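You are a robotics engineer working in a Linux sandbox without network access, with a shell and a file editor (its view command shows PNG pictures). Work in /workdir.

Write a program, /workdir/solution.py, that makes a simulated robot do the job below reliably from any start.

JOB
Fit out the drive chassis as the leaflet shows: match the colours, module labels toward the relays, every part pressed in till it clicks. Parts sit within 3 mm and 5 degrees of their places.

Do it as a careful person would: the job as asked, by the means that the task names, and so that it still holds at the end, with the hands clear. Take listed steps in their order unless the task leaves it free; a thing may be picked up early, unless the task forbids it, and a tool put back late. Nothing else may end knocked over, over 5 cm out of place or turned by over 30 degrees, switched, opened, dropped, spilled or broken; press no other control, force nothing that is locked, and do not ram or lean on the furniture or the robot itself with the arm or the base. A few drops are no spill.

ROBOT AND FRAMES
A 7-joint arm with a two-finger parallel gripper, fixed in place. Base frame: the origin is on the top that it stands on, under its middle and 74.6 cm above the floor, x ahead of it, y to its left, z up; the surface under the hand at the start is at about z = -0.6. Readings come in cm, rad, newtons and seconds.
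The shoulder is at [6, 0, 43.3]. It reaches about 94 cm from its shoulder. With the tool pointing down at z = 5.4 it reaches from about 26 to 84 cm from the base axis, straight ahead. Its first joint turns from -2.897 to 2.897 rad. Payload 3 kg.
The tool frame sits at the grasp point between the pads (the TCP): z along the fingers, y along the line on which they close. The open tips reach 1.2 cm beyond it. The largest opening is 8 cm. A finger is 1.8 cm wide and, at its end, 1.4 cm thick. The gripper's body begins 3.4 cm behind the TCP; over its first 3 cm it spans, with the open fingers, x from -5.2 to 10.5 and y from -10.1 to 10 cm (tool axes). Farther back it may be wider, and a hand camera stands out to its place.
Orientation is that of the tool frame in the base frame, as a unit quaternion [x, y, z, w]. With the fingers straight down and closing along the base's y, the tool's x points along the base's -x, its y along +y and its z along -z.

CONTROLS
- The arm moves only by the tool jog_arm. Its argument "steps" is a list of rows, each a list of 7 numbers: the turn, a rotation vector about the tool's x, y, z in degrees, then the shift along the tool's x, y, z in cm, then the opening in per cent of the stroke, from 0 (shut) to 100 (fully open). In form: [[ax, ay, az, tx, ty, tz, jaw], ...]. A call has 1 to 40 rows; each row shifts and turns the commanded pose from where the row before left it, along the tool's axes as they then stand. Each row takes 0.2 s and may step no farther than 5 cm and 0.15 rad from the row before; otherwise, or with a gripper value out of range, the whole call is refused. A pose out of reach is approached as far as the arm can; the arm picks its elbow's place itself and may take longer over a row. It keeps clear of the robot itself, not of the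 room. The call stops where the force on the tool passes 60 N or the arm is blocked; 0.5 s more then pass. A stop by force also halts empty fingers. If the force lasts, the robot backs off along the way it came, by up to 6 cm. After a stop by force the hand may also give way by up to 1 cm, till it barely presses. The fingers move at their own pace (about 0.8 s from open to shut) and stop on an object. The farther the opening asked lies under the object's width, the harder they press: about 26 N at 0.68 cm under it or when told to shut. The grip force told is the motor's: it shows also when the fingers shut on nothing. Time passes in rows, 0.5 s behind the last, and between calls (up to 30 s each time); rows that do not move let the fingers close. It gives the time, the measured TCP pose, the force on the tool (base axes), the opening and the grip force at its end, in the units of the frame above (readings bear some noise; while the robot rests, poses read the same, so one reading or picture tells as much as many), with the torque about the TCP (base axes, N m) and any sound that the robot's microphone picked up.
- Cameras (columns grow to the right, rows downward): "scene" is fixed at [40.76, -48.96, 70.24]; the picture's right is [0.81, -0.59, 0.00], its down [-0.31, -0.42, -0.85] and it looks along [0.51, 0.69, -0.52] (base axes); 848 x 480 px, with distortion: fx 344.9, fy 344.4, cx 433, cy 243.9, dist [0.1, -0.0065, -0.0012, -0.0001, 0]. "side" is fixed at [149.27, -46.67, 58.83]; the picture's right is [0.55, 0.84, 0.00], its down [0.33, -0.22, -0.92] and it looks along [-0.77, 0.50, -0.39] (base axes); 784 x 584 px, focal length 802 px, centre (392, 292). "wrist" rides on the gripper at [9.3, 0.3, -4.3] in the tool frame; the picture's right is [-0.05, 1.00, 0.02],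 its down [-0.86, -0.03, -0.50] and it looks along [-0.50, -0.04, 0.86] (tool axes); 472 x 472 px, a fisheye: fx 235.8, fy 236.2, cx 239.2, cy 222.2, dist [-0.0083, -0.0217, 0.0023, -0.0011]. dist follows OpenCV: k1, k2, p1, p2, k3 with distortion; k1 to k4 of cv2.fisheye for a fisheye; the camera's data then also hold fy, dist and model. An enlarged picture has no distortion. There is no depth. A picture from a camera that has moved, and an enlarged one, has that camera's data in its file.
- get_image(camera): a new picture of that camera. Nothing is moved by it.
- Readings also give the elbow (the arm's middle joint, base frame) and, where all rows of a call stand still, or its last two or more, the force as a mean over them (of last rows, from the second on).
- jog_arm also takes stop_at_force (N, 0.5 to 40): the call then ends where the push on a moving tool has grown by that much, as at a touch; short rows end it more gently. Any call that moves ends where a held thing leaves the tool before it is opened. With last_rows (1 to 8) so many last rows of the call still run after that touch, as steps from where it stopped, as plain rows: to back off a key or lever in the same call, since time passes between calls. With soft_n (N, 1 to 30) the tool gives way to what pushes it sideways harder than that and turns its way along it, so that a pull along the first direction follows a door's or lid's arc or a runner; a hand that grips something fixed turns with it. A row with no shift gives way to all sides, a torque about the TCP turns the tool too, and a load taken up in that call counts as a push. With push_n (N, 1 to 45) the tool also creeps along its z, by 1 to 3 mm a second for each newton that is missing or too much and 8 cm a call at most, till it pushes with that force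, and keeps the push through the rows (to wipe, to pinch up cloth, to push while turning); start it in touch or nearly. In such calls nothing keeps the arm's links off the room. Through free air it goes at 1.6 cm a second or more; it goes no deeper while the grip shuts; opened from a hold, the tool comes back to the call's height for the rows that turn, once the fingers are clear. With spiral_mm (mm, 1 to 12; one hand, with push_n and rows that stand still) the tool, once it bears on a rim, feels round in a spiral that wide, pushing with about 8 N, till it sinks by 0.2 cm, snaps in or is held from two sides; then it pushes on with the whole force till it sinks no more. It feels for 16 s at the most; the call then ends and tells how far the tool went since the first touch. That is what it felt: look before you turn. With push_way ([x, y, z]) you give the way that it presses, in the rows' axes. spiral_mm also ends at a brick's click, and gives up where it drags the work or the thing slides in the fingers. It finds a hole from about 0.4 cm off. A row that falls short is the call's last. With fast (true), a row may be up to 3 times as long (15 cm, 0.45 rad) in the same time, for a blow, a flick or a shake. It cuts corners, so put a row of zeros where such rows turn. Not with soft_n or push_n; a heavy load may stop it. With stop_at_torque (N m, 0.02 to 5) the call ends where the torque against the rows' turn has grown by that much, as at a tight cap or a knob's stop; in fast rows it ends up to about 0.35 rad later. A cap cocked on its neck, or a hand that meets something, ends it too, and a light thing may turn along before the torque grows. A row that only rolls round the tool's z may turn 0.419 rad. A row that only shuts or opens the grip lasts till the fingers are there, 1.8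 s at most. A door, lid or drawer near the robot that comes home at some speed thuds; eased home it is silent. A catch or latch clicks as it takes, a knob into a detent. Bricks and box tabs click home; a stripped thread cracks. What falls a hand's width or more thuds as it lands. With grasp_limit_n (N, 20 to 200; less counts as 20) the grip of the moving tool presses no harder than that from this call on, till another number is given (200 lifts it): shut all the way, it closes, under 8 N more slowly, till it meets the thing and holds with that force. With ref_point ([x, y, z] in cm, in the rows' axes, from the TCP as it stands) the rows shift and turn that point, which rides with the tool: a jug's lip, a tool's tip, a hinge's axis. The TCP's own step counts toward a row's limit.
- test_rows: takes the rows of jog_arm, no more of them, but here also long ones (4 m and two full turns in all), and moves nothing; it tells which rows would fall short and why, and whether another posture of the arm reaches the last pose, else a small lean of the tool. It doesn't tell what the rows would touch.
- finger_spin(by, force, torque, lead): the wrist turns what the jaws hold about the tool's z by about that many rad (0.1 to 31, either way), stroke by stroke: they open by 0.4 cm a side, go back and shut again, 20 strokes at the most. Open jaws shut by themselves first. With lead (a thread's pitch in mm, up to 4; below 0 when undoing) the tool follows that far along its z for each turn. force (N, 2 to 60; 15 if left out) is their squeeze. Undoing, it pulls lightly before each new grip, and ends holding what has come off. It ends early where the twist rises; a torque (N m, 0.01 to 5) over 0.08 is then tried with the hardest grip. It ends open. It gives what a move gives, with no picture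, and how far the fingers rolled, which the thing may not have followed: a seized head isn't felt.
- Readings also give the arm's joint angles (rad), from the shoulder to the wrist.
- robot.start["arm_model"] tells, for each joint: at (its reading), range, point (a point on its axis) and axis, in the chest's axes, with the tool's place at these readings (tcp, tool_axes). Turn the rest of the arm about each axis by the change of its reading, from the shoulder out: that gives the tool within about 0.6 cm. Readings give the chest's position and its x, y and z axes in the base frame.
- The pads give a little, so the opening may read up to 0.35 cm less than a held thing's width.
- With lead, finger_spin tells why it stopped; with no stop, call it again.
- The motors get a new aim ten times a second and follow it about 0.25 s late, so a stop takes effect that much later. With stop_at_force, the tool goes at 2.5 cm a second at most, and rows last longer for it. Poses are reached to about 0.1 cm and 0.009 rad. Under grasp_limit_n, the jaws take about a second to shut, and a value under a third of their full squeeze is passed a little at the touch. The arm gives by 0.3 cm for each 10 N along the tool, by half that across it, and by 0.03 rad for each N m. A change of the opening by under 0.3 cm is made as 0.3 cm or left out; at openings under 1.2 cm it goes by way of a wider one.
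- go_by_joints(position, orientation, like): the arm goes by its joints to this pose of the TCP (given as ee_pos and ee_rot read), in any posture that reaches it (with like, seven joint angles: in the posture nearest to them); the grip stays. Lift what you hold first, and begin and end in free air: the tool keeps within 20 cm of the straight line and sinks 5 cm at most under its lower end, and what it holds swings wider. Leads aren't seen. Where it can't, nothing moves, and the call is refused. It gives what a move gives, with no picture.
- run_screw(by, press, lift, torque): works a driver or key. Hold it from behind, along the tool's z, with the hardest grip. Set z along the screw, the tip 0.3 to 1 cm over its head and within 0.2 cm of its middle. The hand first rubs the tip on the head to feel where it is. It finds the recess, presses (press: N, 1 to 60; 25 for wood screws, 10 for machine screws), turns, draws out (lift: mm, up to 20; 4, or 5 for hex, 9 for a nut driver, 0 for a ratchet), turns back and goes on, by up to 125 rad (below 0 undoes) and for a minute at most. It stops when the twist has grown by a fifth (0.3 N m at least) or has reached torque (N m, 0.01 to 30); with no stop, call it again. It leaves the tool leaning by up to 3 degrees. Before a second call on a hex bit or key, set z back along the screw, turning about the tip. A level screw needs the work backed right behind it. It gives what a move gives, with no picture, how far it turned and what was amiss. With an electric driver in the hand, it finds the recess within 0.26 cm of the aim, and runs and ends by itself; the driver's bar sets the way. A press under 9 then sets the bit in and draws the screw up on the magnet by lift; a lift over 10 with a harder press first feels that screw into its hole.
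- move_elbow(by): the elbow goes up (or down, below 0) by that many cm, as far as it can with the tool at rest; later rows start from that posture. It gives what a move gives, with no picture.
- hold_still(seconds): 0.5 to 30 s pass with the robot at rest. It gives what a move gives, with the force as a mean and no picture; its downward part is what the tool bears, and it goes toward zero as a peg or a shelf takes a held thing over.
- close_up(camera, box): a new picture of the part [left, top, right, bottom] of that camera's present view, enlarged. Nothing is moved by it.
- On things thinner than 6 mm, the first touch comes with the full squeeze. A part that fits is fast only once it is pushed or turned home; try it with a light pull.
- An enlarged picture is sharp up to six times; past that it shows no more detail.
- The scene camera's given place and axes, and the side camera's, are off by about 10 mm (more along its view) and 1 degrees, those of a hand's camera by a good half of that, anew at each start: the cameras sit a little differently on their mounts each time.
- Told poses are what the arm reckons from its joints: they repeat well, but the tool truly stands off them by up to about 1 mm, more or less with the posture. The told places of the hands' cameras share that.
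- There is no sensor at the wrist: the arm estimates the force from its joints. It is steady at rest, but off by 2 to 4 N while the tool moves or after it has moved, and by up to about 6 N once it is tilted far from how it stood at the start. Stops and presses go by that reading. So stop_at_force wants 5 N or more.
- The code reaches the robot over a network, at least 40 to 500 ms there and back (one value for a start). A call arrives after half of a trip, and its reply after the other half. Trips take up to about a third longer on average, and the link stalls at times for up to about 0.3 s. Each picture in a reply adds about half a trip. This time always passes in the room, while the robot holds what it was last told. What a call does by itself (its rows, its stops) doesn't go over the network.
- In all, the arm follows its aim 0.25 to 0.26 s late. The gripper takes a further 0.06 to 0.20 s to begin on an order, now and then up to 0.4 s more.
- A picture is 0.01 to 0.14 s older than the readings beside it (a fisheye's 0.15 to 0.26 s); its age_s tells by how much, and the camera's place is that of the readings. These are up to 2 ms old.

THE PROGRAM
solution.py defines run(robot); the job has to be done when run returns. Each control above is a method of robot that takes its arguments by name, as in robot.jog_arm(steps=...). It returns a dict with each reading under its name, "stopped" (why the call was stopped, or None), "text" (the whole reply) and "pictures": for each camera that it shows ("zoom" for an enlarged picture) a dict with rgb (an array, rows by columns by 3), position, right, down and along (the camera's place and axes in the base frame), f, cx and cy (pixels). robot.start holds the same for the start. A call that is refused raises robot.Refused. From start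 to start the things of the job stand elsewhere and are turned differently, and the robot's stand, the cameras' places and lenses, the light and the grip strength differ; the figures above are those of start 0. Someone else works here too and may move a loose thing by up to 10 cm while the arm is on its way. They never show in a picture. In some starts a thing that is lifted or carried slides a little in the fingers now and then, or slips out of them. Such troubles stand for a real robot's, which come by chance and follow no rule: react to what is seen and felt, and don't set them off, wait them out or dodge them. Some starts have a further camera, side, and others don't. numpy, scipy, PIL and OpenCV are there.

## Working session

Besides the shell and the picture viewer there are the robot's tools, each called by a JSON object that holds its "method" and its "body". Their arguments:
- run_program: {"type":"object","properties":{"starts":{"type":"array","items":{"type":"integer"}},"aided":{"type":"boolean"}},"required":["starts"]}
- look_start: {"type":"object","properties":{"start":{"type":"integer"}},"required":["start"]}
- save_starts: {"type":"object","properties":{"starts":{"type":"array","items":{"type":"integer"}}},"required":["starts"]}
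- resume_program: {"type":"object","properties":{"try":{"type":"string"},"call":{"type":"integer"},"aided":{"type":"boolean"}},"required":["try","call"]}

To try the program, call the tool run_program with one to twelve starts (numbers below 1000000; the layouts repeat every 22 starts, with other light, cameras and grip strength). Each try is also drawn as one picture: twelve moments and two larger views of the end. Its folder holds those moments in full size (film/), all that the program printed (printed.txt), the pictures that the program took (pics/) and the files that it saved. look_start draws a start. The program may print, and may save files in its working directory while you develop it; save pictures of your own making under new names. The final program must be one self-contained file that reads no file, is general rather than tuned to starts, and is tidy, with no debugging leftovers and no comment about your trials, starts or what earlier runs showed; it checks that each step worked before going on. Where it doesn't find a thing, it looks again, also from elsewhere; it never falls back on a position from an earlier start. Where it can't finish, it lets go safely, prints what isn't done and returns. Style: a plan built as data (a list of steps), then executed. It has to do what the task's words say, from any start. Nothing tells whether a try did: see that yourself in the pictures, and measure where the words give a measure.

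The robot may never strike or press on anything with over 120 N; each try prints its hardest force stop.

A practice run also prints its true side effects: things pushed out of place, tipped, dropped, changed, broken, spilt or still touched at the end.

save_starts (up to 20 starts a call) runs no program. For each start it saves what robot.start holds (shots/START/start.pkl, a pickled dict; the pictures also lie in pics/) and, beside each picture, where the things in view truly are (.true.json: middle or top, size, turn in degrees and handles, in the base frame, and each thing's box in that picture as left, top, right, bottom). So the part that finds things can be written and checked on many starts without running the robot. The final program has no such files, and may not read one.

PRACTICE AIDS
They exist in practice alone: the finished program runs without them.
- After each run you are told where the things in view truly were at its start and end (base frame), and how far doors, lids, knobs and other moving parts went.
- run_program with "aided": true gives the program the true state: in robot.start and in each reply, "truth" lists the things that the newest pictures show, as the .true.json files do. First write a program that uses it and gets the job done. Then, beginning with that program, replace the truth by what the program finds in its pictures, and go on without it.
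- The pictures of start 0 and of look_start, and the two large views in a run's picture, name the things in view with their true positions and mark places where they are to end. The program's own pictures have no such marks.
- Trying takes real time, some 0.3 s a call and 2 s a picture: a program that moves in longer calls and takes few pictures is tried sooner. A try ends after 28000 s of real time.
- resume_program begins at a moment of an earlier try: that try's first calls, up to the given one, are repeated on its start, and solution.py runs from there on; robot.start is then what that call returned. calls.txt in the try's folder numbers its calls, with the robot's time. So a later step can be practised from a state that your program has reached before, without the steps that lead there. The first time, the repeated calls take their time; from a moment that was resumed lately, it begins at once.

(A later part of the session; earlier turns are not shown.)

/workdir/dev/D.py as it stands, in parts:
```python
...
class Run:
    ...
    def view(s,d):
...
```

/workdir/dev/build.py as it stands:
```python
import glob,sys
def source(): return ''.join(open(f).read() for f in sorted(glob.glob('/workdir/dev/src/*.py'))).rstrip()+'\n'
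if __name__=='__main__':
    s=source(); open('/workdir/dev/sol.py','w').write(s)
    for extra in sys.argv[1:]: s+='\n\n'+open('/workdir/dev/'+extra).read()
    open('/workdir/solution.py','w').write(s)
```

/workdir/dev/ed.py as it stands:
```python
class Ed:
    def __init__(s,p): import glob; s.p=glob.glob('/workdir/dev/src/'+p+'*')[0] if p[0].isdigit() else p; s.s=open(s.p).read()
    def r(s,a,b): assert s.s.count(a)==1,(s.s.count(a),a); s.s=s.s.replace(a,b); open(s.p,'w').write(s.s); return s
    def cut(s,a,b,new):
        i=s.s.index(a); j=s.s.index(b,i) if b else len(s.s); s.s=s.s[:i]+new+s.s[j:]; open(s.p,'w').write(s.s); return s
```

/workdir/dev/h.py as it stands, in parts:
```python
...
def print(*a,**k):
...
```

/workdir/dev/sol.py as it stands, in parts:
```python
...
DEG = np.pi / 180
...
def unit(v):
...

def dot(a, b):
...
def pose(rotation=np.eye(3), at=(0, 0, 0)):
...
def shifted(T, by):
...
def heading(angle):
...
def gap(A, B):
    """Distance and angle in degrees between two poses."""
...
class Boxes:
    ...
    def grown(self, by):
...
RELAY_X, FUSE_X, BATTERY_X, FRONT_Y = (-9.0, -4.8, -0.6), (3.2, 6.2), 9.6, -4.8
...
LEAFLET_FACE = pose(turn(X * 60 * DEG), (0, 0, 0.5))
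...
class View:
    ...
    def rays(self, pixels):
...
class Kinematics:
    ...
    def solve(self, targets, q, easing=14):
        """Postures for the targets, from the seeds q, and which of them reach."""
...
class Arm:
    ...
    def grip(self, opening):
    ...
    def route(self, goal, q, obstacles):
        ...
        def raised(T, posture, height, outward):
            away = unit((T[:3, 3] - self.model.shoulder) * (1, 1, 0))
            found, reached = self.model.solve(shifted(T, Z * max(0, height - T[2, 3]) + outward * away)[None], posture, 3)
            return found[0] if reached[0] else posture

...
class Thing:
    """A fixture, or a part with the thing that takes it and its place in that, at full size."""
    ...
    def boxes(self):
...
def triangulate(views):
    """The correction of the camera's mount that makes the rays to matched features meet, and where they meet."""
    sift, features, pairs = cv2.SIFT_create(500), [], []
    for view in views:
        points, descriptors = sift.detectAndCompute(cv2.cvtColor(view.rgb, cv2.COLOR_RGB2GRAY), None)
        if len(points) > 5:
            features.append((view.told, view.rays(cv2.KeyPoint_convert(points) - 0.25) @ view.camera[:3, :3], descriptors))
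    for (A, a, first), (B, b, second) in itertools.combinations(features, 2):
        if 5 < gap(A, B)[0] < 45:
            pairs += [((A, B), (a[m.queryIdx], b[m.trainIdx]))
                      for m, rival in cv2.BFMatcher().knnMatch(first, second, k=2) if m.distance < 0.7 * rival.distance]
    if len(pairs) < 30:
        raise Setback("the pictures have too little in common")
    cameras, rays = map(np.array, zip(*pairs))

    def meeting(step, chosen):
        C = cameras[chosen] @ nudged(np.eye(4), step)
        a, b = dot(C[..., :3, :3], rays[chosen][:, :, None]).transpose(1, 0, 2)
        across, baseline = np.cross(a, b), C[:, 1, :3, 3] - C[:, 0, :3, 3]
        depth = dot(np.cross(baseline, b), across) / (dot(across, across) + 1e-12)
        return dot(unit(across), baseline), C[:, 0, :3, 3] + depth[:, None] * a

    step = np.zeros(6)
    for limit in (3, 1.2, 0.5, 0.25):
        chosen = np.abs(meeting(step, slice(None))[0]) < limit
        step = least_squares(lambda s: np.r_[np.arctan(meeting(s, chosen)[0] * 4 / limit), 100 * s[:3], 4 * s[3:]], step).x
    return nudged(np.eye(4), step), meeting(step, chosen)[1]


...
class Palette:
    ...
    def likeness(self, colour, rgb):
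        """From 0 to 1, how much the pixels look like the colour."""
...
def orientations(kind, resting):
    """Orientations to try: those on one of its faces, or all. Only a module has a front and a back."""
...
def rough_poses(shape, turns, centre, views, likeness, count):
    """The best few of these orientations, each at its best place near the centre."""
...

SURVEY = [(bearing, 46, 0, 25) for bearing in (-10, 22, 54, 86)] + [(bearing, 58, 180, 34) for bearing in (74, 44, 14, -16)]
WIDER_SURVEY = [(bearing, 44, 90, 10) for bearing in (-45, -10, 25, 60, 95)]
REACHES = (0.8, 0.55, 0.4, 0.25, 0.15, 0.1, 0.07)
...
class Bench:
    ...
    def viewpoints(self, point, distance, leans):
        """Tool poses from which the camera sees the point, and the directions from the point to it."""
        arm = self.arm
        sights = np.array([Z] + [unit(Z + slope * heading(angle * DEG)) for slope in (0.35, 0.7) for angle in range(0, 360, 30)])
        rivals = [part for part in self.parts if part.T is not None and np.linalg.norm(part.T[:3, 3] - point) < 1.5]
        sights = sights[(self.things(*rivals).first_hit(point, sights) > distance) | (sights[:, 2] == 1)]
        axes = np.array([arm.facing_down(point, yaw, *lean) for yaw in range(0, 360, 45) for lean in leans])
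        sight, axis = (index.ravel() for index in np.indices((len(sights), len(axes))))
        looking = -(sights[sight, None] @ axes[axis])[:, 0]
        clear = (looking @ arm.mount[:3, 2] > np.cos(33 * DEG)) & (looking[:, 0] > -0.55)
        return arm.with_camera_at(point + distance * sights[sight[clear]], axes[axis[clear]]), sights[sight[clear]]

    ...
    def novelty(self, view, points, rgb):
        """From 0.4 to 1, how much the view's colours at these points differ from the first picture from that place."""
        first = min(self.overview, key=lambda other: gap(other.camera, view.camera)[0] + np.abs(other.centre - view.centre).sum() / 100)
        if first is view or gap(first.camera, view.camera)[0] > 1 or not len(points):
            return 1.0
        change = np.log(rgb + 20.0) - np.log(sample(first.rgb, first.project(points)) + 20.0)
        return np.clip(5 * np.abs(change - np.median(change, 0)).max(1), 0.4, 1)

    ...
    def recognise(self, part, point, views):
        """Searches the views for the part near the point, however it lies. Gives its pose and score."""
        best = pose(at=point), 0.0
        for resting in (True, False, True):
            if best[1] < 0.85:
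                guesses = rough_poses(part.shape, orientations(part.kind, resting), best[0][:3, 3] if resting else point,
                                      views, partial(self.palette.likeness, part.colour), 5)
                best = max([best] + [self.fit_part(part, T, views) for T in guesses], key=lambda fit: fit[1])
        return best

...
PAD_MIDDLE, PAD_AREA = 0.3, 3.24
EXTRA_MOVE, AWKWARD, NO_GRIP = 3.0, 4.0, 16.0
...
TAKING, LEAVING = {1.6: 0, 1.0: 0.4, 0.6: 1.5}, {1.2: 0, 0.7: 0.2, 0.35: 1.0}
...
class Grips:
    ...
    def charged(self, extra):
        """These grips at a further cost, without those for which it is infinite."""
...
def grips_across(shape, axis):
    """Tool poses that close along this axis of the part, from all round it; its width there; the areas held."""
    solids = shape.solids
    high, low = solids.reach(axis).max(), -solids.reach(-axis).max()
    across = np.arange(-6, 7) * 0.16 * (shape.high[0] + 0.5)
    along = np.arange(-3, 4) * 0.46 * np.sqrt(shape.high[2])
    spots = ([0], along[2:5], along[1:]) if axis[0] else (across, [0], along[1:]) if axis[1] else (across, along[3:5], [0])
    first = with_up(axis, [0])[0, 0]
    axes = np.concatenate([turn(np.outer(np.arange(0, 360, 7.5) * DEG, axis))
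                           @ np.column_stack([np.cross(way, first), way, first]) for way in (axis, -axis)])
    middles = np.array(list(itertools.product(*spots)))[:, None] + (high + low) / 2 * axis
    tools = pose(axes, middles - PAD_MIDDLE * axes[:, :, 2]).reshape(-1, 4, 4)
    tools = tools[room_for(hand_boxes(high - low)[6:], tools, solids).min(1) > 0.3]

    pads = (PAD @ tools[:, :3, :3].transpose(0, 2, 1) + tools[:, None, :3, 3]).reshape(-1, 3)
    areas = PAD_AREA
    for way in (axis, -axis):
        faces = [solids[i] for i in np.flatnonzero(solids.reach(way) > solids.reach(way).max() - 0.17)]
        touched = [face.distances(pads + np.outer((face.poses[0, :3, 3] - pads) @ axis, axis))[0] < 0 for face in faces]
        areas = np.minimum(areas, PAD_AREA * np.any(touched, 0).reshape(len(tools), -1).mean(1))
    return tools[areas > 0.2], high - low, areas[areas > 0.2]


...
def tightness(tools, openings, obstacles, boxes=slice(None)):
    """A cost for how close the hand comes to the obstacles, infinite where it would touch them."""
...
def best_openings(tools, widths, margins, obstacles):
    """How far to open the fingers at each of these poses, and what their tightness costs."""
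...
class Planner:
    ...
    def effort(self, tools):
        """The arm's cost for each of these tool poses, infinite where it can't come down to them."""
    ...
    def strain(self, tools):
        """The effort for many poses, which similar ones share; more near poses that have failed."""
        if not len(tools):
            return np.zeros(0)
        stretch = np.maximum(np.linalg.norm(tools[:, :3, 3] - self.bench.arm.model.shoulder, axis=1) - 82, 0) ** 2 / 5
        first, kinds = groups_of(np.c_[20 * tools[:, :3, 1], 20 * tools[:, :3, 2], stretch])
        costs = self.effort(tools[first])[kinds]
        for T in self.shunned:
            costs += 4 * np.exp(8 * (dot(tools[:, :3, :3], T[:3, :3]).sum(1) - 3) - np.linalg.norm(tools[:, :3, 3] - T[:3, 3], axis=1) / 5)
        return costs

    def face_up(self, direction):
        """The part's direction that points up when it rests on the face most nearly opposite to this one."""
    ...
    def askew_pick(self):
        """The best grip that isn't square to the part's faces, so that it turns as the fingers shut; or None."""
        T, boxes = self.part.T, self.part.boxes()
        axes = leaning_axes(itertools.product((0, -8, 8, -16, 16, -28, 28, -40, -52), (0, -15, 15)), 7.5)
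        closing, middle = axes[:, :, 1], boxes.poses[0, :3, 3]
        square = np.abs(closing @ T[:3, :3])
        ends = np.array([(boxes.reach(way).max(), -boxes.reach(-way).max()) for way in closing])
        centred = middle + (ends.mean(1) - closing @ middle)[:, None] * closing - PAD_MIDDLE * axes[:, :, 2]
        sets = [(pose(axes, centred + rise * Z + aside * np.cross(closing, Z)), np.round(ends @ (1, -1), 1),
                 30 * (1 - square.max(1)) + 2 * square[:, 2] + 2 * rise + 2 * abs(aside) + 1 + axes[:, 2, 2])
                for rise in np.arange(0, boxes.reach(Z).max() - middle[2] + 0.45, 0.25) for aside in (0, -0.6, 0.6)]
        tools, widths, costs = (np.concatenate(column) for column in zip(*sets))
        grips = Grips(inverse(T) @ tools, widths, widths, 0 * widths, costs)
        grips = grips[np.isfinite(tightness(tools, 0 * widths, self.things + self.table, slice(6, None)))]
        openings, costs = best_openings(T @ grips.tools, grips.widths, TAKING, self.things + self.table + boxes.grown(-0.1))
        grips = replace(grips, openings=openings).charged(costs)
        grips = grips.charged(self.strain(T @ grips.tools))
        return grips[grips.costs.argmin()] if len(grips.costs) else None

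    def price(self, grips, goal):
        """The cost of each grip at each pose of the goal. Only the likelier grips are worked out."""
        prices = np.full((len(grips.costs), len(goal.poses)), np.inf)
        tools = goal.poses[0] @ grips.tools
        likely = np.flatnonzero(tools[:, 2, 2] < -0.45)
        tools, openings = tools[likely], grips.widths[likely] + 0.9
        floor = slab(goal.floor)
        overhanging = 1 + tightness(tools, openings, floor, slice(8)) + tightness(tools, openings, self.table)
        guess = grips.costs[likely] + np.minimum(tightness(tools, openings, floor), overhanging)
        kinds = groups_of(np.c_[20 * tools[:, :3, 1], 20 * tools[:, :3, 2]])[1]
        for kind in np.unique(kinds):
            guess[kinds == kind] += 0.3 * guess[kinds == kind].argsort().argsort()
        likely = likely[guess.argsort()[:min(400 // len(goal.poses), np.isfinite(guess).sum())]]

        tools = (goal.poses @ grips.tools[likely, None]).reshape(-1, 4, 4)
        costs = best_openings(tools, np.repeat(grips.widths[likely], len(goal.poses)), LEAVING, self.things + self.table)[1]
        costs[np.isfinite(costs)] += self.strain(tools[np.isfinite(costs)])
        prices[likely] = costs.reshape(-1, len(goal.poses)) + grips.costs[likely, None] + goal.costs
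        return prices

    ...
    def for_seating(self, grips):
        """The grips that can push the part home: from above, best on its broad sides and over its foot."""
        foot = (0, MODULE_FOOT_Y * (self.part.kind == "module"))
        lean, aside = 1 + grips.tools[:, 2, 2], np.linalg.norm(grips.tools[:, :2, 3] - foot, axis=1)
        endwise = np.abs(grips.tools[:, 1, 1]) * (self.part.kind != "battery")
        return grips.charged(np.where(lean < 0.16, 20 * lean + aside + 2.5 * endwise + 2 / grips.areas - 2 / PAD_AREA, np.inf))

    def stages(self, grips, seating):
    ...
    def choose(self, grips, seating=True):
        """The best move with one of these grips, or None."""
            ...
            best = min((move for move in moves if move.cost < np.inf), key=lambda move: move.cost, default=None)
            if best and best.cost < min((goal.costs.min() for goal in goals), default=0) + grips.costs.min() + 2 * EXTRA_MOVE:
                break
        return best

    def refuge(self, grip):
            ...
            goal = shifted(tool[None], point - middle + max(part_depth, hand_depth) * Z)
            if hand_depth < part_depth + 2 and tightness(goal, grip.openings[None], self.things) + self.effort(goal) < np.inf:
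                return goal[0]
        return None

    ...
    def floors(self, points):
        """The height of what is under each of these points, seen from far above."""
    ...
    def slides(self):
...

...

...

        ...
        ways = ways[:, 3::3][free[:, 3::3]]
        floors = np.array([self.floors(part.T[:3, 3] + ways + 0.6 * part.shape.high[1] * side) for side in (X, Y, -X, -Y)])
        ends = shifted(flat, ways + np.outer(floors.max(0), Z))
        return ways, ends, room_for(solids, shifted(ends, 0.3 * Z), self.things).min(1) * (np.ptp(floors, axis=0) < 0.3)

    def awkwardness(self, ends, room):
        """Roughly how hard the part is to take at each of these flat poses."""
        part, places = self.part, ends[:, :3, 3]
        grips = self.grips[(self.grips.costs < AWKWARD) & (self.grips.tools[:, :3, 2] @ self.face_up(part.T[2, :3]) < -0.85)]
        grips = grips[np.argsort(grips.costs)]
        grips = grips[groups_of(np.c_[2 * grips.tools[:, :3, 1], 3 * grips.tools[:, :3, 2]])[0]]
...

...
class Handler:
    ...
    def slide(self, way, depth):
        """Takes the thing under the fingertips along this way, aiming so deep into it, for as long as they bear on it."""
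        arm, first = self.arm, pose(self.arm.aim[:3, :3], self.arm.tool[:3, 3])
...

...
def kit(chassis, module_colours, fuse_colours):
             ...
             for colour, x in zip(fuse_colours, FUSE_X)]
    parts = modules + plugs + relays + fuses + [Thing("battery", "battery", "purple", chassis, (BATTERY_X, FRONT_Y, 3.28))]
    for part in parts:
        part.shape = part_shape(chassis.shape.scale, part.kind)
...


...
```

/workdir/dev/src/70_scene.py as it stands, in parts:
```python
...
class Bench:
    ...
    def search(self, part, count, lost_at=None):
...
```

```bash
cd /workdir/dev; cat src/30_view.py; sed -n '1,8p;50,200p' src/50_fixtures.py; cat src/60_parts.py
```

```text
# ---------------------------------------------------------------- pictures and edge fitting

class View:
    """A wrist picture with its lens, the camera's pose and the arm's posture."""

    def __init__(self, picture, joints):
        self.joints = joints
        self.rgb = np.ascontiguousarray(picture["rgb"])
        self.size = np.array(self.rgb.shape[1::-1])
        self.focal = np.array([picture["f"], picture.get("fy", picture["f"])])
        self.centre = np.array([picture["cx"], picture["cy"]]) - 0.5
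        self.fisheye = picture["dist"] if picture.get("model") == "fisheye" else None
        axes = np.column_stack([picture["right"], picture["down"], picture["along"]])
        self.told = pose(Rotation.from_matrix(axes).as_matrix(), picture["position"])
        self.camera = self.told
        self.hand = Boxes()

    @property
    def eye(self):
        return self.camera[:3, 3]

    def bent(self, angle):
        return angle * np.polyval([*self.fisheye[::-1], 1], angle ** 2)

    def project(self, points):
        c = (points - self.eye) @ self.camera[:3, :3]
        if self.fisheye is None:
            factor = 1 / np.maximum(c[..., 2], 1e-3)
        else:
            radius = np.hypot(c[..., 0], c[..., 1]) + 1e-9
            factor = self.bent(np.minimum(np.arctan2(radius, c[..., 2]), 1.3)) / radius
        return c[..., :2] * factor[..., None] * self.focal + self.centre

    def rays(self, pixels):
        flat = (pixels - self.centre) / self.focal
        if self.fisheye is not None:
            radius, angles = np.linalg.norm(flat, axis=-1, keepdims=True) + 1e-9, np.linspace(0, 1.3, 99)
            flat = flat * np.tan(np.interp(radius, self.bent(angles), angles)) / radius
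        return unit(flat @ self.camera[:3, :2].T + self.camera[:3, 2])

    def shows(self, pixels, margin=1.0):
        off = pixels - self.size / 2 + 0.5
        if self.fisheye is not None:
            return np.linalg.norm(off, axis=-1) < 0.47 * self.size.min() - margin
        return (np.abs(off) < self.size / 2 - margin).all(-1)

    def resolution(self, point):
        """Pixels to the centimetre at that point."""
        return self.focal[0] / np.linalg.norm(point - self.eye)


def sample(image, pixels):
    """The image's values at these pixels, interpolated."""
    flat = pixels.reshape(-1, 2)
    grid = np.zeros((len(flat) // 1024 + 1, 1024, 2), np.float32)
    grid.reshape(-1, 2)[:len(flat)] = flat
    values = cv2.remap(image, grid, None, cv2.INTER_LINEAR, borderMode=cv2.BORDER_REPLICATE)
    return values.reshape((-1,) + image.shape[2:])[:len(flat)].reshape(pixels.shape[:-1] + image.shape[2:])


@dataclass
class EdgeMatch:
    """Model edge points paired with the planes of sight through the picture's edges."""
    view: View
    index: np.ndarray
    points: np.ndarray
    planes: np.ndarray
    weight: np.ndarray
    strength: np.ndarray

    def misfit(self, T):
        return dot(apply(T, self.points) - self.view.eye, self.planes)

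    def agreeing(self, T, reach):
        return (self.weight * self.strength)[np.abs(self.misfit(T)) < 0.8 * reach].sum()


def match_edges(shape, T, view, screens, reach):
    """Searches across each visible edge of the shape, up to reach cm, for an edge in the picture."""
    points, along, weight = shape.edges_from(apply(inverse(T), view.eye))
    world = apply(T, points)
    pixels = view.project(world)
    tangents = view.project(apply(T, points + 0.05 * along)) - pixels
    resolution = view.resolution(T[:3, 3])
    width = int(np.clip(reach * resolution, 2, 40)) + 2
    index = np.flatnonzero((weight > 0) & ~(shape.fine & (reach > 0.2)) & view.shows(pixels, width / 2 + 1)
                           & (np.linalg.norm(tangents, axis=1) > 0.015 * resolution))
    screens = screens + view.hand + shape.solids.grown(-0.06).moved(T)
    index = index[screens.first_hit(view.eye, world[index] - view.eye) > 1]
    pixels, tangents = pixels[index], unit(tangents[index])
    normals = tangents[:, ::-1] * (1, -1)

    steps = np.arange(-width - 1, width + 2)
    probes = pixels[:, None] + steps[:, None] * normals[:, None]
    image = view.rgb.astype(np.float32)
    profile = sum(sample(image, probes + t * tangents[:, None]) for t in (-3, -1, 1, 3)) / 4
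    slope = np.linalg.norm(profile[:, 2:] - profile[:, :-2], axis=2)
    left, mid, right = slope[:, :-2], slope[:, 1:-1], slope[:, 2:]
    merit = np.sqrt(mid) * (mid >= left) * (mid > right) * np.exp(-(steps[2:-2] / width) ** 2)
    best = merit.argmax(1)
    left, mid, right = (a[np.arange(len(best)), best] for a in (left, mid, right))
    offset = steps[2:-2][best] + np.clip(0.5 * (right - left) / (2 * mid - left - right + 1e-6), -0.5, 0.5)
    found = pixels + offset[:, None] * normals
    planes = unit(np.cross(view.rays(found - tangents), view.rays(found + tangents)))
    strength = np.clip((mid - 5) / 15, 0, 1) * (merit.max(1, initial=0) > 0)
    return EdgeMatch(view, index, points[index], planes, weight[index], strength)


def robust(misfit, tolerance):
    return 1 / (1 + (misfit / tolerance) ** 2) ** 2


def nudged(T, step):
    """The pose turned about its own origin by step[:3] and shifted by step[3:6]."""
    return pose(turn(step[:3]) @ T[:3, :3], T[:3, 3] + step[3:6])


def hinged(axis, firmness):
    """The stiffness of a fit that shifts freely, and turns freely about the axis alone."""
    stiffness = np.diag([1, 1, 1, 0.3, 0.3, 0.3])
    stiffness[:3, :3] += firmness * (np.eye(3) - np.outer(axis, axis))
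    return stiffness


FREE, LEVEL = hinged(Z, 0), hinged(Z, 1e7)


def fit_pose(shape, T, views, screens, reaches=(0.4, 0.25, 0.15, 0.1, 0.07), stiffness=FREE):
    """Moves the shape onto the pictures' edges. Gives its pose and the share of its edges that agree."""
    first, matches = T, []
    for reach in reaches:
        matches = [match_edges(shape, T, view, screens, reach) for view in views]
        points, planes = (np.concatenate([getattr(m, key) for m in matches]) for key in ("points", "planes"))
        trust = np.concatenate([m.weight * m.strength for m in matches])
        for _ in range(3):
            misfit = np.concatenate([m.misfit(T) for m in matches])
            J = np.c_[np.cross(points @ T[:3, :3].T, planes), planes]
            weighted = J.T * trust * robust(misfit, 0.7 * reach)
            drift = np.r_[turn_vector(T[:3, :3] @ first[:3, :3].T), T[:3, 3] - first[:3, 3]]
            T = nudged(T, -np.linalg.solve(weighted @ J + stiffness, weighted @ misfit + stiffness @ drift))
    return T, sum(m.agreeing(T, reaches[-1]) for m in matches) / (sum(m.weight.sum() for m in matches) + 3)


def evidence(shape, T, views, screens):
    """The shape's edges that the views show, less those that they should show and don't."""
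    matches = [match_edges(shape, T, view, screens, 0.07) for view in views]
    return sum(2 * m.agreeing(T, 0.07) - m.weight.sum() for m in matches)


# ---------------------------------------------------------------- finding the chassis, the trays and the leaflet

CELL = 0.5
MAP_CORNER = np.array([-30.0, -65.0])
MAP_CELLS = MAP_CORNER + CELL * np.stack(np.meshgrid(np.arange(270), np.arange(320)), -1)


@dataclass(eq=False)
                      for m, rival in cv2.BFMatcher().knnMatch(first, second, k=2) if m.distance < 0.7 * rival.distance]
    if len(pairs) < 30:
        raise Setback("the pictures have too little in common")
    cameras, rays = map(np.array, zip(*pairs))

    def meeting(step, chosen):
        C = cameras[chosen] @ nudged(np.eye(4), step)
        a, b = dot(C[..., :3, :3], rays[chosen][:, :, None]).transpose(1, 0, 2)
        across, baseline = np.cross(a, b), C[:, 1, :3, 3] - C[:, 0, :3, 3]
        depth = dot(np.cross(baseline, b), across) / (dot(across, across) + 1e-12)
        return dot(unit(across), baseline), C[:, 0, :3, 3] + depth[:, None] * a

    step = np.zeros(6)
    for limit in (3, 1.2, 0.5, 0.25):
        chosen = np.abs(meeting(step, slice(None))[0]) < limit
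        step = least_squares(lambda s: np.r_[np.arctan(meeting(s, chosen)[0] * 4 / limit), 100 * s[:3], 4 * s[3:]], step).x
    return nudged(np.eye(4), step), meeting(step, chosen)[1]


def locate_leaflet(points, table=-0.5):
    """Rough poses of the leaflet, from the features that lie on a plane with its slope."""
    points = points[(points[:, 2] > 3) & (points[:, 2] < 26)] - (table + LEAFLET_FACE[2, 3]) * Z
    if len(points) < 10:
        raise Setback("the leaflet isn't in the pictures")
    turns = turn(np.outer(np.arange(360) * DEG, Z))
    depths = turns @ LEAFLET_FACE[:3, 2] @ points.T
    tried = depths[:, ::len(points) // 30 + 1]
    on_face = np.abs(depths[:, None] - tried[:, :, None]) < 0.35
    best = np.unravel_index(on_face.sum(2).argmax(), tried.shape)
    axes = turns[best[0]]
    middle = np.percentile(points[on_face[best]] @ axes[:, 0], (3, 97)).mean()
    return [pose(axes, axes @ (middle + aside, tried[best] / LEAFLET_FACE[1, 2], table)) for aside in np.arange(-9, 10, 1.5)]


def from_above(view, image, height, screens, backdrop=Boxes()):
    """The image laid on the map at this height, and how well each cell is seen: not behind screens or before a backdrop."""
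    rays = np.dstack([MAP_CELLS, np.full(MAP_CELLS.shape[:2], height)]) - view.eye
    pixels = view.project(view.eye + rays)
    seen = view.shows(pixels, 3)
    seen[seen] = (((screens + view.hand.grown(0.15)).first_hit(view.eye, rays[seen]) > 1)
                  & np.isinf(backdrop.first_hit(view.eye, rays[seen])))
    return sample(image, pixels), seen * unit(-rays)[..., 2].clip(0) ** 2


def doubled_edges(image):
    """A colour image's edges as complex numbers of twice their angle and of a length under one."""
    doubled = ((np.gradient(image, axis=0) - 1j * np.gradient(image, axis=1)) ** 2).sum(2)
    return doubled / (np.abs(doubled) + 150)


def edge_map(views, height, screens):
    """The edges at this height, as far as the views agree on them."""
    total, weights = 0, 0.3
    for view in views:
        blur = max(0.4 * CELL * view.focal[0] / (view.eye[2] - height), 0.5)
        laid, weight = from_above(view, cv2.GaussianBlur(view.rgb.astype(np.float32), (0, 0), blur), height, screens)
        weight = cv2.erode(weight, np.ones((3, 3)))
        total, weights = total + weight * doubled_edges(laid), weights + weight
    return total / weights


def peaks(response, count, apart):
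    """Rows and columns of the highest local maxima of a map."""
    rows, columns = np.nonzero(response >= cv2.dilate(response, np.ones((2 * int(apart / CELL) + 1,) * 2)))
    best = np.argsort(-response[rows, columns])[:count]
    return list(zip(rows[best], columns[best]))


def locate(shape, views, screens, table=-0.5):
    """Searches the bench, away from the screens, for a shape that stands level. Gives its likeliest rough poses."""
    lines = shape.lines[np.abs(shape.lines[:, 5]) < 0.1]
    layers = np.round(lines[:, 2] / 2)
    rows, columns = np.meshgrid(*map(np.fft.fftfreq, MAP_CELLS.shape[:2]), indexing="ij")
    smoothing = np.exp(-15 * (rows ** 2 + columns ** 2))
    spectra = {layer: smoothing * np.fft.fft2(edge_map(views, table + lines[layers == layer, 2].mean(), screens))
               for layer in np.unique(layers)}
    best, best_yaw = np.zeros((2,) + smoothing.shape)
    for yaw in np.arange(0, 360, 3) * DEG:
        cells = np.round(lines[:, :3] @ turn(Z * yaw).T / CELL).astype(int)
        doubled = ((lines[:, 3] + 1j * lines[:, 4]) * np.exp(1j * yaw)) ** 2
        product = 0
        for layer, spectrum in spectra.items():
            template, chosen = np.zeros_like(spectrum), layers == layer
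            np.add.at(template, (cells[chosen, 1], cells[chosen, 0]), doubled[chosen])
            product = product + spectrum * np.fft.fft2(template).conj()
        response = np.fft.ifft2(product).real
        best_yaw[response > best], best = yaw, np.maximum(best, response)
    best[screens.distances(np.insert(MAP_CELLS, 2, table, 2).reshape(-1, 3)).min(0).reshape(best.shape) < 6] *= 0.1
    return [pose(turn(Z * (best_yaw[cell] + flip)), (*MAP_CELLS[cell], table))
            for cell in peaks(best, 3, 3) for flip in (0, np.pi)]


def adjust(fixtures, views, arm, reach):
    """Fits the fixtures' places, the table's height, the kit's size, the camera's mount and the joints' zeros together.

    Moves the fixtures and calibrates the arm. Gives the factor on the kit's size.
    """
    stiffness = np.r_[[3e3] * 3, [1.0] * 3, 1.0, 1.0, [1.0] * 3 * len(fixtures), [4e4] * 5]
    drift = np.r_[np.zeros(len(stiffness) - 5), arm.joint_errors[1:6]]
    blocks = []
    for (i, thing), view in itertools.product(enumerate(fixtures), views):
        screens = sum((other.boxes() for other in fixtures if other is not thing), ROBOT_STAND)
        match = match_edges(thing.shape, thing.T, view, screens, reach)
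        arms, n, axes = match.points @ thing.T[:3, :3].T, match.planes, view.camera[:3, :3]
        J = np.zeros((len(n), len(stiffness)))
        J[:, :8] = np.c_[np.cross(n, arms + thing.T[:3, 3] - view.eye) @ axes, -n @ axes,
                         dot(arms, n) * (thing.kind != "leaflet"), n[:, 2]]
        J[:, 8 + 3 * i:11 + 3 * i] = np.c_[np.cross(arms, n)[:, 2], n[:, :2]]
        _, (pivots,), (hinges,) = arm.model.forward(view.joints[None])
        J[:, -5:] = dot(np.cross(arms[:, None] + thing.T[:3, 3] - pivots, hinges), n[:, None])[:, 1:6]
        sharpness = min(1.0, view.resolution(thing.T[:3, 3]) / 18) ** 2 * (0.05 if thing.kind == "leaflet" else 1)
        blocks.append((J, match.misfit(thing.T), match.weight * match.strength * sharpness))
    J, misfit, trust = map(np.concatenate, zip(*blocks))
    step = np.zeros(len(stiffness))
    for _ in range(4):
        weighted = J.T * trust * robust(misfit + J @ step, 0.7 * reach)
        step = -np.linalg.solve(weighted @ J + np.diag(stiffness), weighted @ misfit + stiffness * drift)
    for thing, (yaw, x, y) in zip(fixtures, step[8:-5].reshape(-1, 3)):
        thing.T = nudged(thing.T, np.array([0, 0, yaw, x, y, step[7]]))
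    arm.mount_error = arm.mount_error @ nudged(np.eye(4), step[:6])
    arm.joint_errors[1:6] += step[-5:]
    arm.correct(views)
    return 1 + step[6]


# ---------------------------------------------------------------- finding the parts

TINTS = {
    "yellow": [(56, 0.35), (54, 0.55), (48, 0.75)],
    "orange": [(29, 0.37), (30, 0.55), (24, 0.75)],
    "red": [(357, 0.45), (2, 0.65), (5, 0.85)],
    "teal": [(187, 0.46), (186, 0.6), (185, 0.78)],
    "blue": [(225, 0.66), (225, 0.8)],
    "purple": [(250, 0.58)],
    "neutral": [(0, 0.0), (207, 0.11), (212, 0.24)],
}


def chroma(hue, saturation):
    return saturation * np.exp(1j * DEG * hue)


class Palette:
    """Tells the parts' colours from each other and from the mat and the trays, by hue and saturation."""

    def __init__(self, white, mat, tray):
        self.white, self.mat = 255 * white / white.mean(), mat
        self.tints = {name: [chroma(*tint) for tint in tints] for name, tints in TINTS.items()}
        self.tints.update(mat=[self.split(mat)[0]], tray=[self.split(tray)[0]])

    def split(self, rgb):
        hsv = cv2.cvtColor((rgb / self.white).astype(np.float32).reshape(-1, 1, 3), cv2.COLOR_RGB2HSV).reshape(rgb.shape)
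        return chroma(hsv[..., 0], hsv[..., 1]), hsv[..., 2]

    def likeness(self, colour, rgb):
        """From 0 to 1, how much the pixels look like the colour."""
        if not rgb.size:
            return np.zeros(rgb.shape[:-1])
        tint, value = self.split(rgb)
        away = {name: np.min([np.abs(tint - t) for t in tints], 0) for name, tints in self.tints.items()}
        own = away.pop(colour if colour in away else "neutral")
        darkest = {"white": 0.4, "grey": 0.2, "blue": 0.22}.get(colour, 0.15)
        return np.clip(0.5 + 10 * (np.min(list(away.values()), 0) - own), 0, 1) * np.clip(2 * value / darkest - 1.5, 0, 1)

    def balanced(self, rgb):
        """A picture's pixels without its own colour cast, going by the mat among them."""
        for _ in range(2):
            mat = rgb[::7][self.likeness("mat", rgb[::7]) > 0.1]
            gain = self.mat / np.median(mat, 0) if len(mat) > 100 else np.ones(3)
            rgb = rgb * (gain / gain.mean()).astype(np.float32)
        return rgb

    def fits(self, colour, rgb, shares):
        """From 0 to 1, how well a surface fits the colour. Where it mirrors the mat or a tray, it tells nothing."""
        mirrored = self.likeness("mat", rgb) + self.likeness("tray", rgb)
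        return min(1, shares @ (2 * self.likeness(colour, rgb) + 0.7 * mirrored))


def body_colours(shape, T, views, screens):
    """What the views show on the shape's visible body, and each sample's share of it."""
    body = shape.skin[shape.paint == "body"]
    points, normals = apply(T, body[:, :3]), body[:, 3:] @ T[:3, :3].T
    screens, colours, weights = screens + shape.solids.grown(-0.06).moved(T), [], []
    for view in views:
        pixels = view.project(points)
        colours.append(sample(view.rgb, pixels))
        weights.append(dot(normals, unit(view.eye - points)).clip(0) * view.shows(pixels)
                       * ((screens + view.hand).first_hit(view.eye, points - view.eye) > 1))
    return np.concatenate(colours), np.concatenate(weights) / (np.sum(weights) + 1)


def directions(count):
    """Unit vectors spread evenly over the sphere."""
    z, angle = np.linspace(1, -1, count), 2.39996 * np.arange(count)
    return np.c_[np.sqrt(1 - z ** 2) * np.cos(angle), np.sqrt(1 - z ** 2) * np.sin(angle), z]


def orientations(kind, resting):
    """Orientations to try: those on one of its faces, or all. Only a module has a front and a back."""
    ups = np.array([Z, -Z, X, Y, -X, -Y]) if resting else directions(110)
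    ups = ups if kind == "module" else ups[ups[:, 0] + ups[:, 1] >= 0]
    return np.concatenate([with_up(up, np.arange(0, 360, 10 if resting else 15)) for up in ups])


ASPECTS = directions(150)


@cache
def aspects(shape):
    """For each direction of view, the weights of the shape's edge points and of its skin points."""
    inner, edges, skins = shape.solids.grown(-0.06), [], []
    for eye in 20 * ASPECTS:
        points, _, weight = shape.edges_from(eye)
        edges.append(~shape.fine * weight * (inner.first_hit(eye, points - eye) > 1))
        points, normals = shape.skin[:, :3], shape.skin[:, 3:]
        skins.append(dot(normals, unit(eye - points)).clip(0) * (inner.first_hit(eye, points - eye) > 1))
    return np.array(edges), np.array(skins)


def votes(shape, turns, centre, offsets, view, likeness):
    """How well the view's edges and colours speak for the shape, as orientations by offsets from the centre."""
    cell, side = 1.3 * shape.spacing, 56
    sight, distance = unit(view.eye - centre), np.linalg.norm(view.eye - centre)
    axes = with_up(sight, [0])[0]
    ticks = (np.arange(side) - side // 2) * cell
    pixels = view.project(centre + ticks[None, :, None] * axes[0] + ticks[:, None, None] * axes[1])
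    blur = 0.45 * cell * view.resolution(centre)
    laid = sample(cv2.GaussianBlur(view.rgb.astype(np.float32), (0, 0), blur), pixels)
    edges = doubled_edges(laid)
    layers = cv2.GaussianBlur(np.dstack([edges.real, edges.imag, 2 * likeness(laid) - 1]).astype(np.float32), (0, 0), 0.6)

    def cells(points):
        at = np.round(points[..., :2] * distance / (distance - points[..., 2:]) / cell).astype(int)
        return 3 * (at[..., 1] * side + at[..., 0])

    seen, count = axes @ turns, layers.size
    edge_weight, skin_weight = (weights[(seen[:, 2] @ ASPECTS.T).argmax(1)] for weights in aspects(shape))
    row, line = np.nonzero(edge_weight[:, ::2])
    at, along = (dot(seen[row], shape.lines[2 * line, None, k:k + 3]) for k in (0, 3))
    tangent = along[:, 0] + 1j * along[:, 1]
    doubled = edge_weight[row, 2 * line] * tangent ** 2 / (np.abs(tangent) + 1e-6)
    skin_weight = skin_weight * np.select([shape.paint == "body", shape.paint == "black"], [1, -0.5])
    skin_row, spot = np.nonzero(skin_weight)
    columns = np.r_[cells(at), cells(at) + 1, cells(dot(seen[skin_row], shape.skin[spot, None, :3])) + 2]
    used, columns = np.unique(columns, return_inverse=True)
    templates = csr_matrix((np.r_[doubled.real, doubled.imag, skin_weight[skin_row, spot]].astype(np.float32),
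                            (np.r_[row, row, skin_row], columns)), (len(turns), len(used)))
    shifts, back = np.unique(cells(offsets @ axes.T), return_inverse=True)
    return (templates @ layers.ravel()[(used[:, None] + shifts + 3 * (side + 1) * (side // 2)) % count])[:, back]


def rough_poses(shape, turns, centre, views, likeness, count):
    """The best few of these orientations, each at its best place near the centre."""
    offsets = 1.5 * shape.spacing * (np.indices((17, 17, 17)).reshape(3, -1).T - 8)
    offsets = offsets[np.linalg.norm(offsets, axis=1) < 13 * shape.spacing]
    score = sum(votes(shape, turns, centre, offsets, view, likeness) for view in views)
    best, found = score.max(1), []
    for _ in range(count):
        i = best.argmax()
        found.append(pose(turns[i], centre + offsets[score[i].argmax()]))
        best[dot(turns, turns[i]).sum(1) > 1 + 2 * np.cos(28 * DEG)] = -np.inf
    return found
```

```bash
cd /workdir/dev && cat > lint.py <<'EOF'
import ast,re,build,collections,glob
s=build.source(); t=ast.parse(s); words=collections.Counter(re.findall(r'[A-Za-z_]\w*',re.sub(r'""".*?"""','',s,flags=re.S)))
print('once:',[w for w,c in words.items() if c==1 and re.search(r'(def |class |^|self\.|, )'+w+r'( =|\(self|\(|:|, \w+ =)',s,re.M) and not re.search(r'(np|cv2)\.(\w+\.)?'+w,s)])
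for f in ast.walk(t):
    if isinstance(f,ast.FunctionDef):
        st={n.id for n in ast.walk(f) if isinstance(n,ast.Name) and isinstance(n.ctx,ast.Store)}|{a.arg for a in f.args.args}
        ld={n.id for n in ast.walk(f) if isinstance(n,ast.Name) and isinstance(n.ctx,ast.Load)}
        if u:=st-ld-{'_'}: print('unused',f.name,u)
import builtins
top={n.id for n in ast.walk(t) if isinstance(n,ast.Name) and isinstance(n.ctx,ast.Store)}|{n.name for n in ast.walk(t) if isinstance(n,(ast.FunctionDef,ast.ClassDef,ast.ExceptHandler))}|{a.arg for a in ast.walk(t) if isinstance(a,ast.arg)}|{(a.asname or a.name) for a in ast.walk(t) if isinstance(a,ast.alias)}
print('undefined',{n.id for n in ast.walk(t) if isinstance(n,ast.Name)}-top-set(dir(builtins)))
for p in sorted(glob.glob('src/*.py')):
    print(p,[i for i,l in enumerate(open(p),1) if len(l.rstrip('\n'))>120])
EOF
python3 lint.py
```

```text
once: ['__add__', 'run']
undefined set()
src/10_geometry.py []
src/20_shapes.py []
src/30_view.py []
src/40_arm.py [217]
src/50_fixtures.py [46, 65, 81, 85]
src/60_parts.py [27, 38, 105]
src/70_scene.py [3, 150, 238, 338]
src/80_planning.py [46, 137, 170, 190, 255, 286, 297, 353, 360]
src/85_handling.py [230]
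src/90_job.py [17]
```

```bash
cd /workdir/dev && export OMP_NUM_THREADS=1 OPENBLAS_NUM_THREADS=1; python3 build.py && cp sol.py sol_before.py; cat > e4.py <<'EOF'
from ed import Ed
Ed('40').r('''            found, reached = self.model.solve(shifted(T, Z * max(0, height - T[2, 3]) + outward * away)[None], posture, 3)
''','''            target = shifted(T, Z * max(0, height - T[2, 3]) + outward * away)
            found, reached = self.model.solve(target[None], posture, 3)
''')
e=Ed('50')
e.r('''            features.append((view.told, view.rays(cv2.KeyPoint_convert(points) - 0.25) @ view.camera[:3, :3], descriptors))
''','''            rays = view.rays(cv2.KeyPoint_convert(points) - 0.25) @ view.camera[:3, :3]
            features.append((view.told, rays, descriptors))
''')
e.r('''        step = least_squares(lambda s: np.r_[np.arctan(meeting(s, chosen)[0] * 4 / limit), 100 * s[:3], 4 * s[3:]], step).x
''','''        step = least_squares(misfits, step, args=(chosen, limit)).x
''')
e.r('''    step = np.zeros(6)
''','''    def misfits(step, chosen, limit):
        return np.r_[np.arctan(meeting(step, chosen)[0] * 4 / limit), 100 * step[:3], 4 * step[3:]]

    step = np.zeros(6)
''')
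e.r('''    return [pose(axes, axes @ (middle + aside, tried[best] / LEAFLET_FACE[1, 2], table)) for aside in np.arange(-9, 10, 1.5)]
''','''    return [pose(axes, axes @ (middle + aside, tried[best] / LEAFLET_FACE[1, 2], table))
            for aside in np.arange(-9, 10, 1.5)]
''')
e.r('''    """The image laid on the map at this height, and how well each cell is seen: not behind screens or before a backdrop."""
''','''    """The image laid on the map at this height, and how well each cell is seen.

    Cells behind the screens or before the backdrop count as unseen.
    """
''')
e=Ed('60')
e.r('''        hsv = cv2.cvtColor((rgb / self.white).astype(np.float32).reshape(-1, 1, 3), cv2.COLOR_RGB2HSV).reshape(rgb.shape)
''','''        column = (rgb / self.white).astype(np.float32).reshape(-1, 1, 3)
        hsv = cv2.cvtColor(column, cv2.COLOR_RGB2HSV).reshape(rgb.shape)
''')
e.r('''        return np.clip(0.5 + 10 * (np.min(list(away.values()), 0) - own), 0, 1) * np.clip(2 * value / darkest - 1.5, 0, 1)
''','''        lead = np.min(list(away.values()), 0) - own
        return np.clip(0.5 + 10 * lead, 0, 1) * np.clip(2 * value / darkest - 1.5, 0, 1)
''')
e.r('''    layers = cv2.GaussianBlur(np.dstack([edges.real, edges.imag, 2 * likeness(laid) - 1]).astype(np.float32), (0, 0), 0.6)
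''','''    layers = np.dstack([edges.real, edges.imag, 2 * likeness(laid) - 1]).astype(np.float32)
    layers = cv2.GaussianBlur(layers, (0, 0), 0.6)
''')
e=Ed('70')
e.r('''SURVEY = [(bearing, 46, 0, 25) for bearing in (-10, 22, 54, 86)] + [(bearing, 58, 180, 34) for bearing in (74, 44, 14, -16)]
''','''# Stations to look from: the camera's bearing and distance from the shoulder, and the hand's yaw and pitch.
SURVEY = ([(bearing, 46, 0, 25) for bearing in (-10, 22, 54, 86)]
          + [(bearing, 58, 180, 34) for bearing in (74, 44, 14, -16)])
''')
e.r('''        sights = np.array([Z] + [unit(Z + slope * heading(angle * DEG)) for slope in (0.35, 0.7) for angle in range(0, 360, 30)])
''','''        sights = np.array([Z] + [unit(Z + slope * heading(angle * DEG))
                                 for slope in (0.35, 0.7) for angle in range(0, 360, 30)])
''')
e.r('''        first = min(self.overview, key=lambda other: gap(other.camera, view.camera)[0] + np.abs(other.centre - view.centre).sum() / 100)
''','''        first = min(self.overview, key=lambda other: (gap(other.camera, view.camera)[0]
                                                      + np.abs(other.centre - view.centre).sum() / 100))
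''')
e.r('''                guesses = rough_poses(part.shape, orientations(part.kind, resting), best[0][:3, 3] if resting else point,
                                      views, partial(self.palette.likeness, part.colour), 5)
''','''                centre = best[0][:3, 3] if resting else point
                guesses = rough_poses(part.shape, orientations(part.kind, resting), centre, views,
                                      partial(self.palette.likeness, part.colour), 5)
''')
e=Ed('80')
e.r('''    spots = ([0], along[2:5], along[1:]) if axis[0] else (across, [0], along[1:]) if axis[1] else (across, along[3:5], [0])
''','''    spots = [([0], along[2:5], along[1:]), (across, [0], along[1:]), (across, along[3:5], [0])][axis.argmax()]
''')
e.r('''            costs += 4 * np.exp(8 * (dot(tools[:, :3, :3], T[:3, :3]).sum(1) - 3) - np.linalg.norm(tools[:, :3, 3] - T[:3, 3], axis=1) / 5)
''','''            turned = 3 - dot(tools[:, :3, :3], T[:3, :3]).sum(1)
            costs += 4 * np.exp(-8 * turned - np.linalg.norm(tools[:, :3, 3] - T[:3, 3], axis=1) / 5)
''')
e.r('''        openings, costs = best_openings(T @ grips.tools, grips.widths, TAKING, self.things + self.table + boxes.grown(-0.1))
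''','''        obstacles = self.things + self.table + boxes.grown(-0.1)
        openings, costs = best_openings(T @ grips.tools, grips.widths, TAKING, obstacles)
''')
e.r('''        costs = best_openings(tools, np.repeat(grips.widths[likely], len(goal.poses)), LEAVING, self.things + self.table)[1]
''','''        widths = np.repeat(grips.widths[likely], len(goal.poses))
        costs = best_openings(tools, widths, LEAVING, self.things + self.table)[1]
''')
e.r('''        return grips.charged(np.where(lean < 0.16, 20 * lean + aside + 2.5 * endwise + 2 / grips.areas - 2 / PAD_AREA, np.inf))
''','''        costs = 20 * lean + aside + 2.5 * endwise + 2 / grips.areas - 2 / PAD_AREA
        return grips.charged(np.where(lean < 0.16, costs, np.inf))
''')
e.r('''            if best and best.cost < min((goal.costs.min() for goal in goals), default=0) + grips.costs.min() + 2 * EXTRA_MOVE:
''','''            ideal = min((goal.costs.min() for goal in goals), default=0) + grips.costs.min()
            if best and best.cost < ideal + 2 * EXTRA_MOVE:
''')
e.r('''            if hand_depth < part_depth + 2 and tightness(goal, grip.openings[None], self.things) + self.effort(goal) < np.inf:
''','''            cost = tightness(goal, grip.openings[None], self.things) + self.effort(goal)
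            if hand_depth < part_depth + 2 and np.isfinite(cost[0]):
''')
e.r('''        floors = np.array([self.floors(part.T[:3, 3] + ways + 0.6 * part.shape.high[1] * side) for side in (X, Y, -X, -Y)])
''','''        floors = np.array([self.floors(part.T[:3, 3] + ways + 0.6 * part.shape.high[1] * side)
                           for side in (X, Y, -X, -Y)])
''')
e.r('''        part, places = self.part, ends[:, :3, 3]
        grips = self.grips[(self.grips.costs < AWKWARD) & (self.grips.tools[:, :3, 2] @ self.face_up(part.T[2, :3]) < -0.85)]
''','''        part, places, grips = self.part, ends[:, :3, 3], self.grips
        grips = grips[(grips.costs < AWKWARD) & (grips.tools[:, :3, 2] @ self.face_up(part.T[2, :3]) < -0.85)]
''')
Ed('85').r('"""Takes the thing under the fingertips along this way, aiming so deep into it, for as long as they bear on it."""','"""Takes the thing under the fingertips along this way, aiming so deep into it, while they bear on it."""')
Ed('90').r('''    parts = modules + plugs + relays + fuses + [Thing("battery", "battery", "purple", chassis, (BATTERY_X, FRONT_Y, 3.28))]
''','''    battery = Thing("battery", "battery", "purple", chassis, (BATTERY_X, FRONT_Y, 3.28))
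    parts = modules + plugs + relays + fuses + [battery]
''')
EOF
python3 e4.py; python3 lint.py; python3 build.py; diff sol_before.py sol.py | grep -c '^<'; python3 t41.py 025:220:525 | tail -1; ls /workdir/pics | head -30; ls /workdir/shots | tr '\n' ' '
```

```text
once: ['__add__', 'run']
undefined set()
src/10_geometry.py []
src/20_shapes.py []
src/30_view.py []
src/40_arm.py []
src/50_fixtures.py []
src/60_parts.py []
src/70_scene.py []
src/80_planning.py []
src/85_handling.py []
src/90_job.py []
25
025:220:525 2.0395939350128174
m1.png
m2.png
0 1 10 11 12 13 14 15 16 17 18 19 2 20 21 22 23 3 4 5 6 7 8 9 
```

```bash
cd /workdir/dev && python3 build.py h.py && cp -r src src_026; tail -3 /workdir/solution.py | cut -c1-100
```

```text
        with contextlib.redirect_stdout(H.log): _run(Spy(robot))
    except Exception: L(traceback.format_exc()); print(traceback.format_exc()[-300:])
    print(H.n,round(time.time()-H.t0),''.join('+' if p.seated else '-' for p in H.bench.parts),' '.j
```

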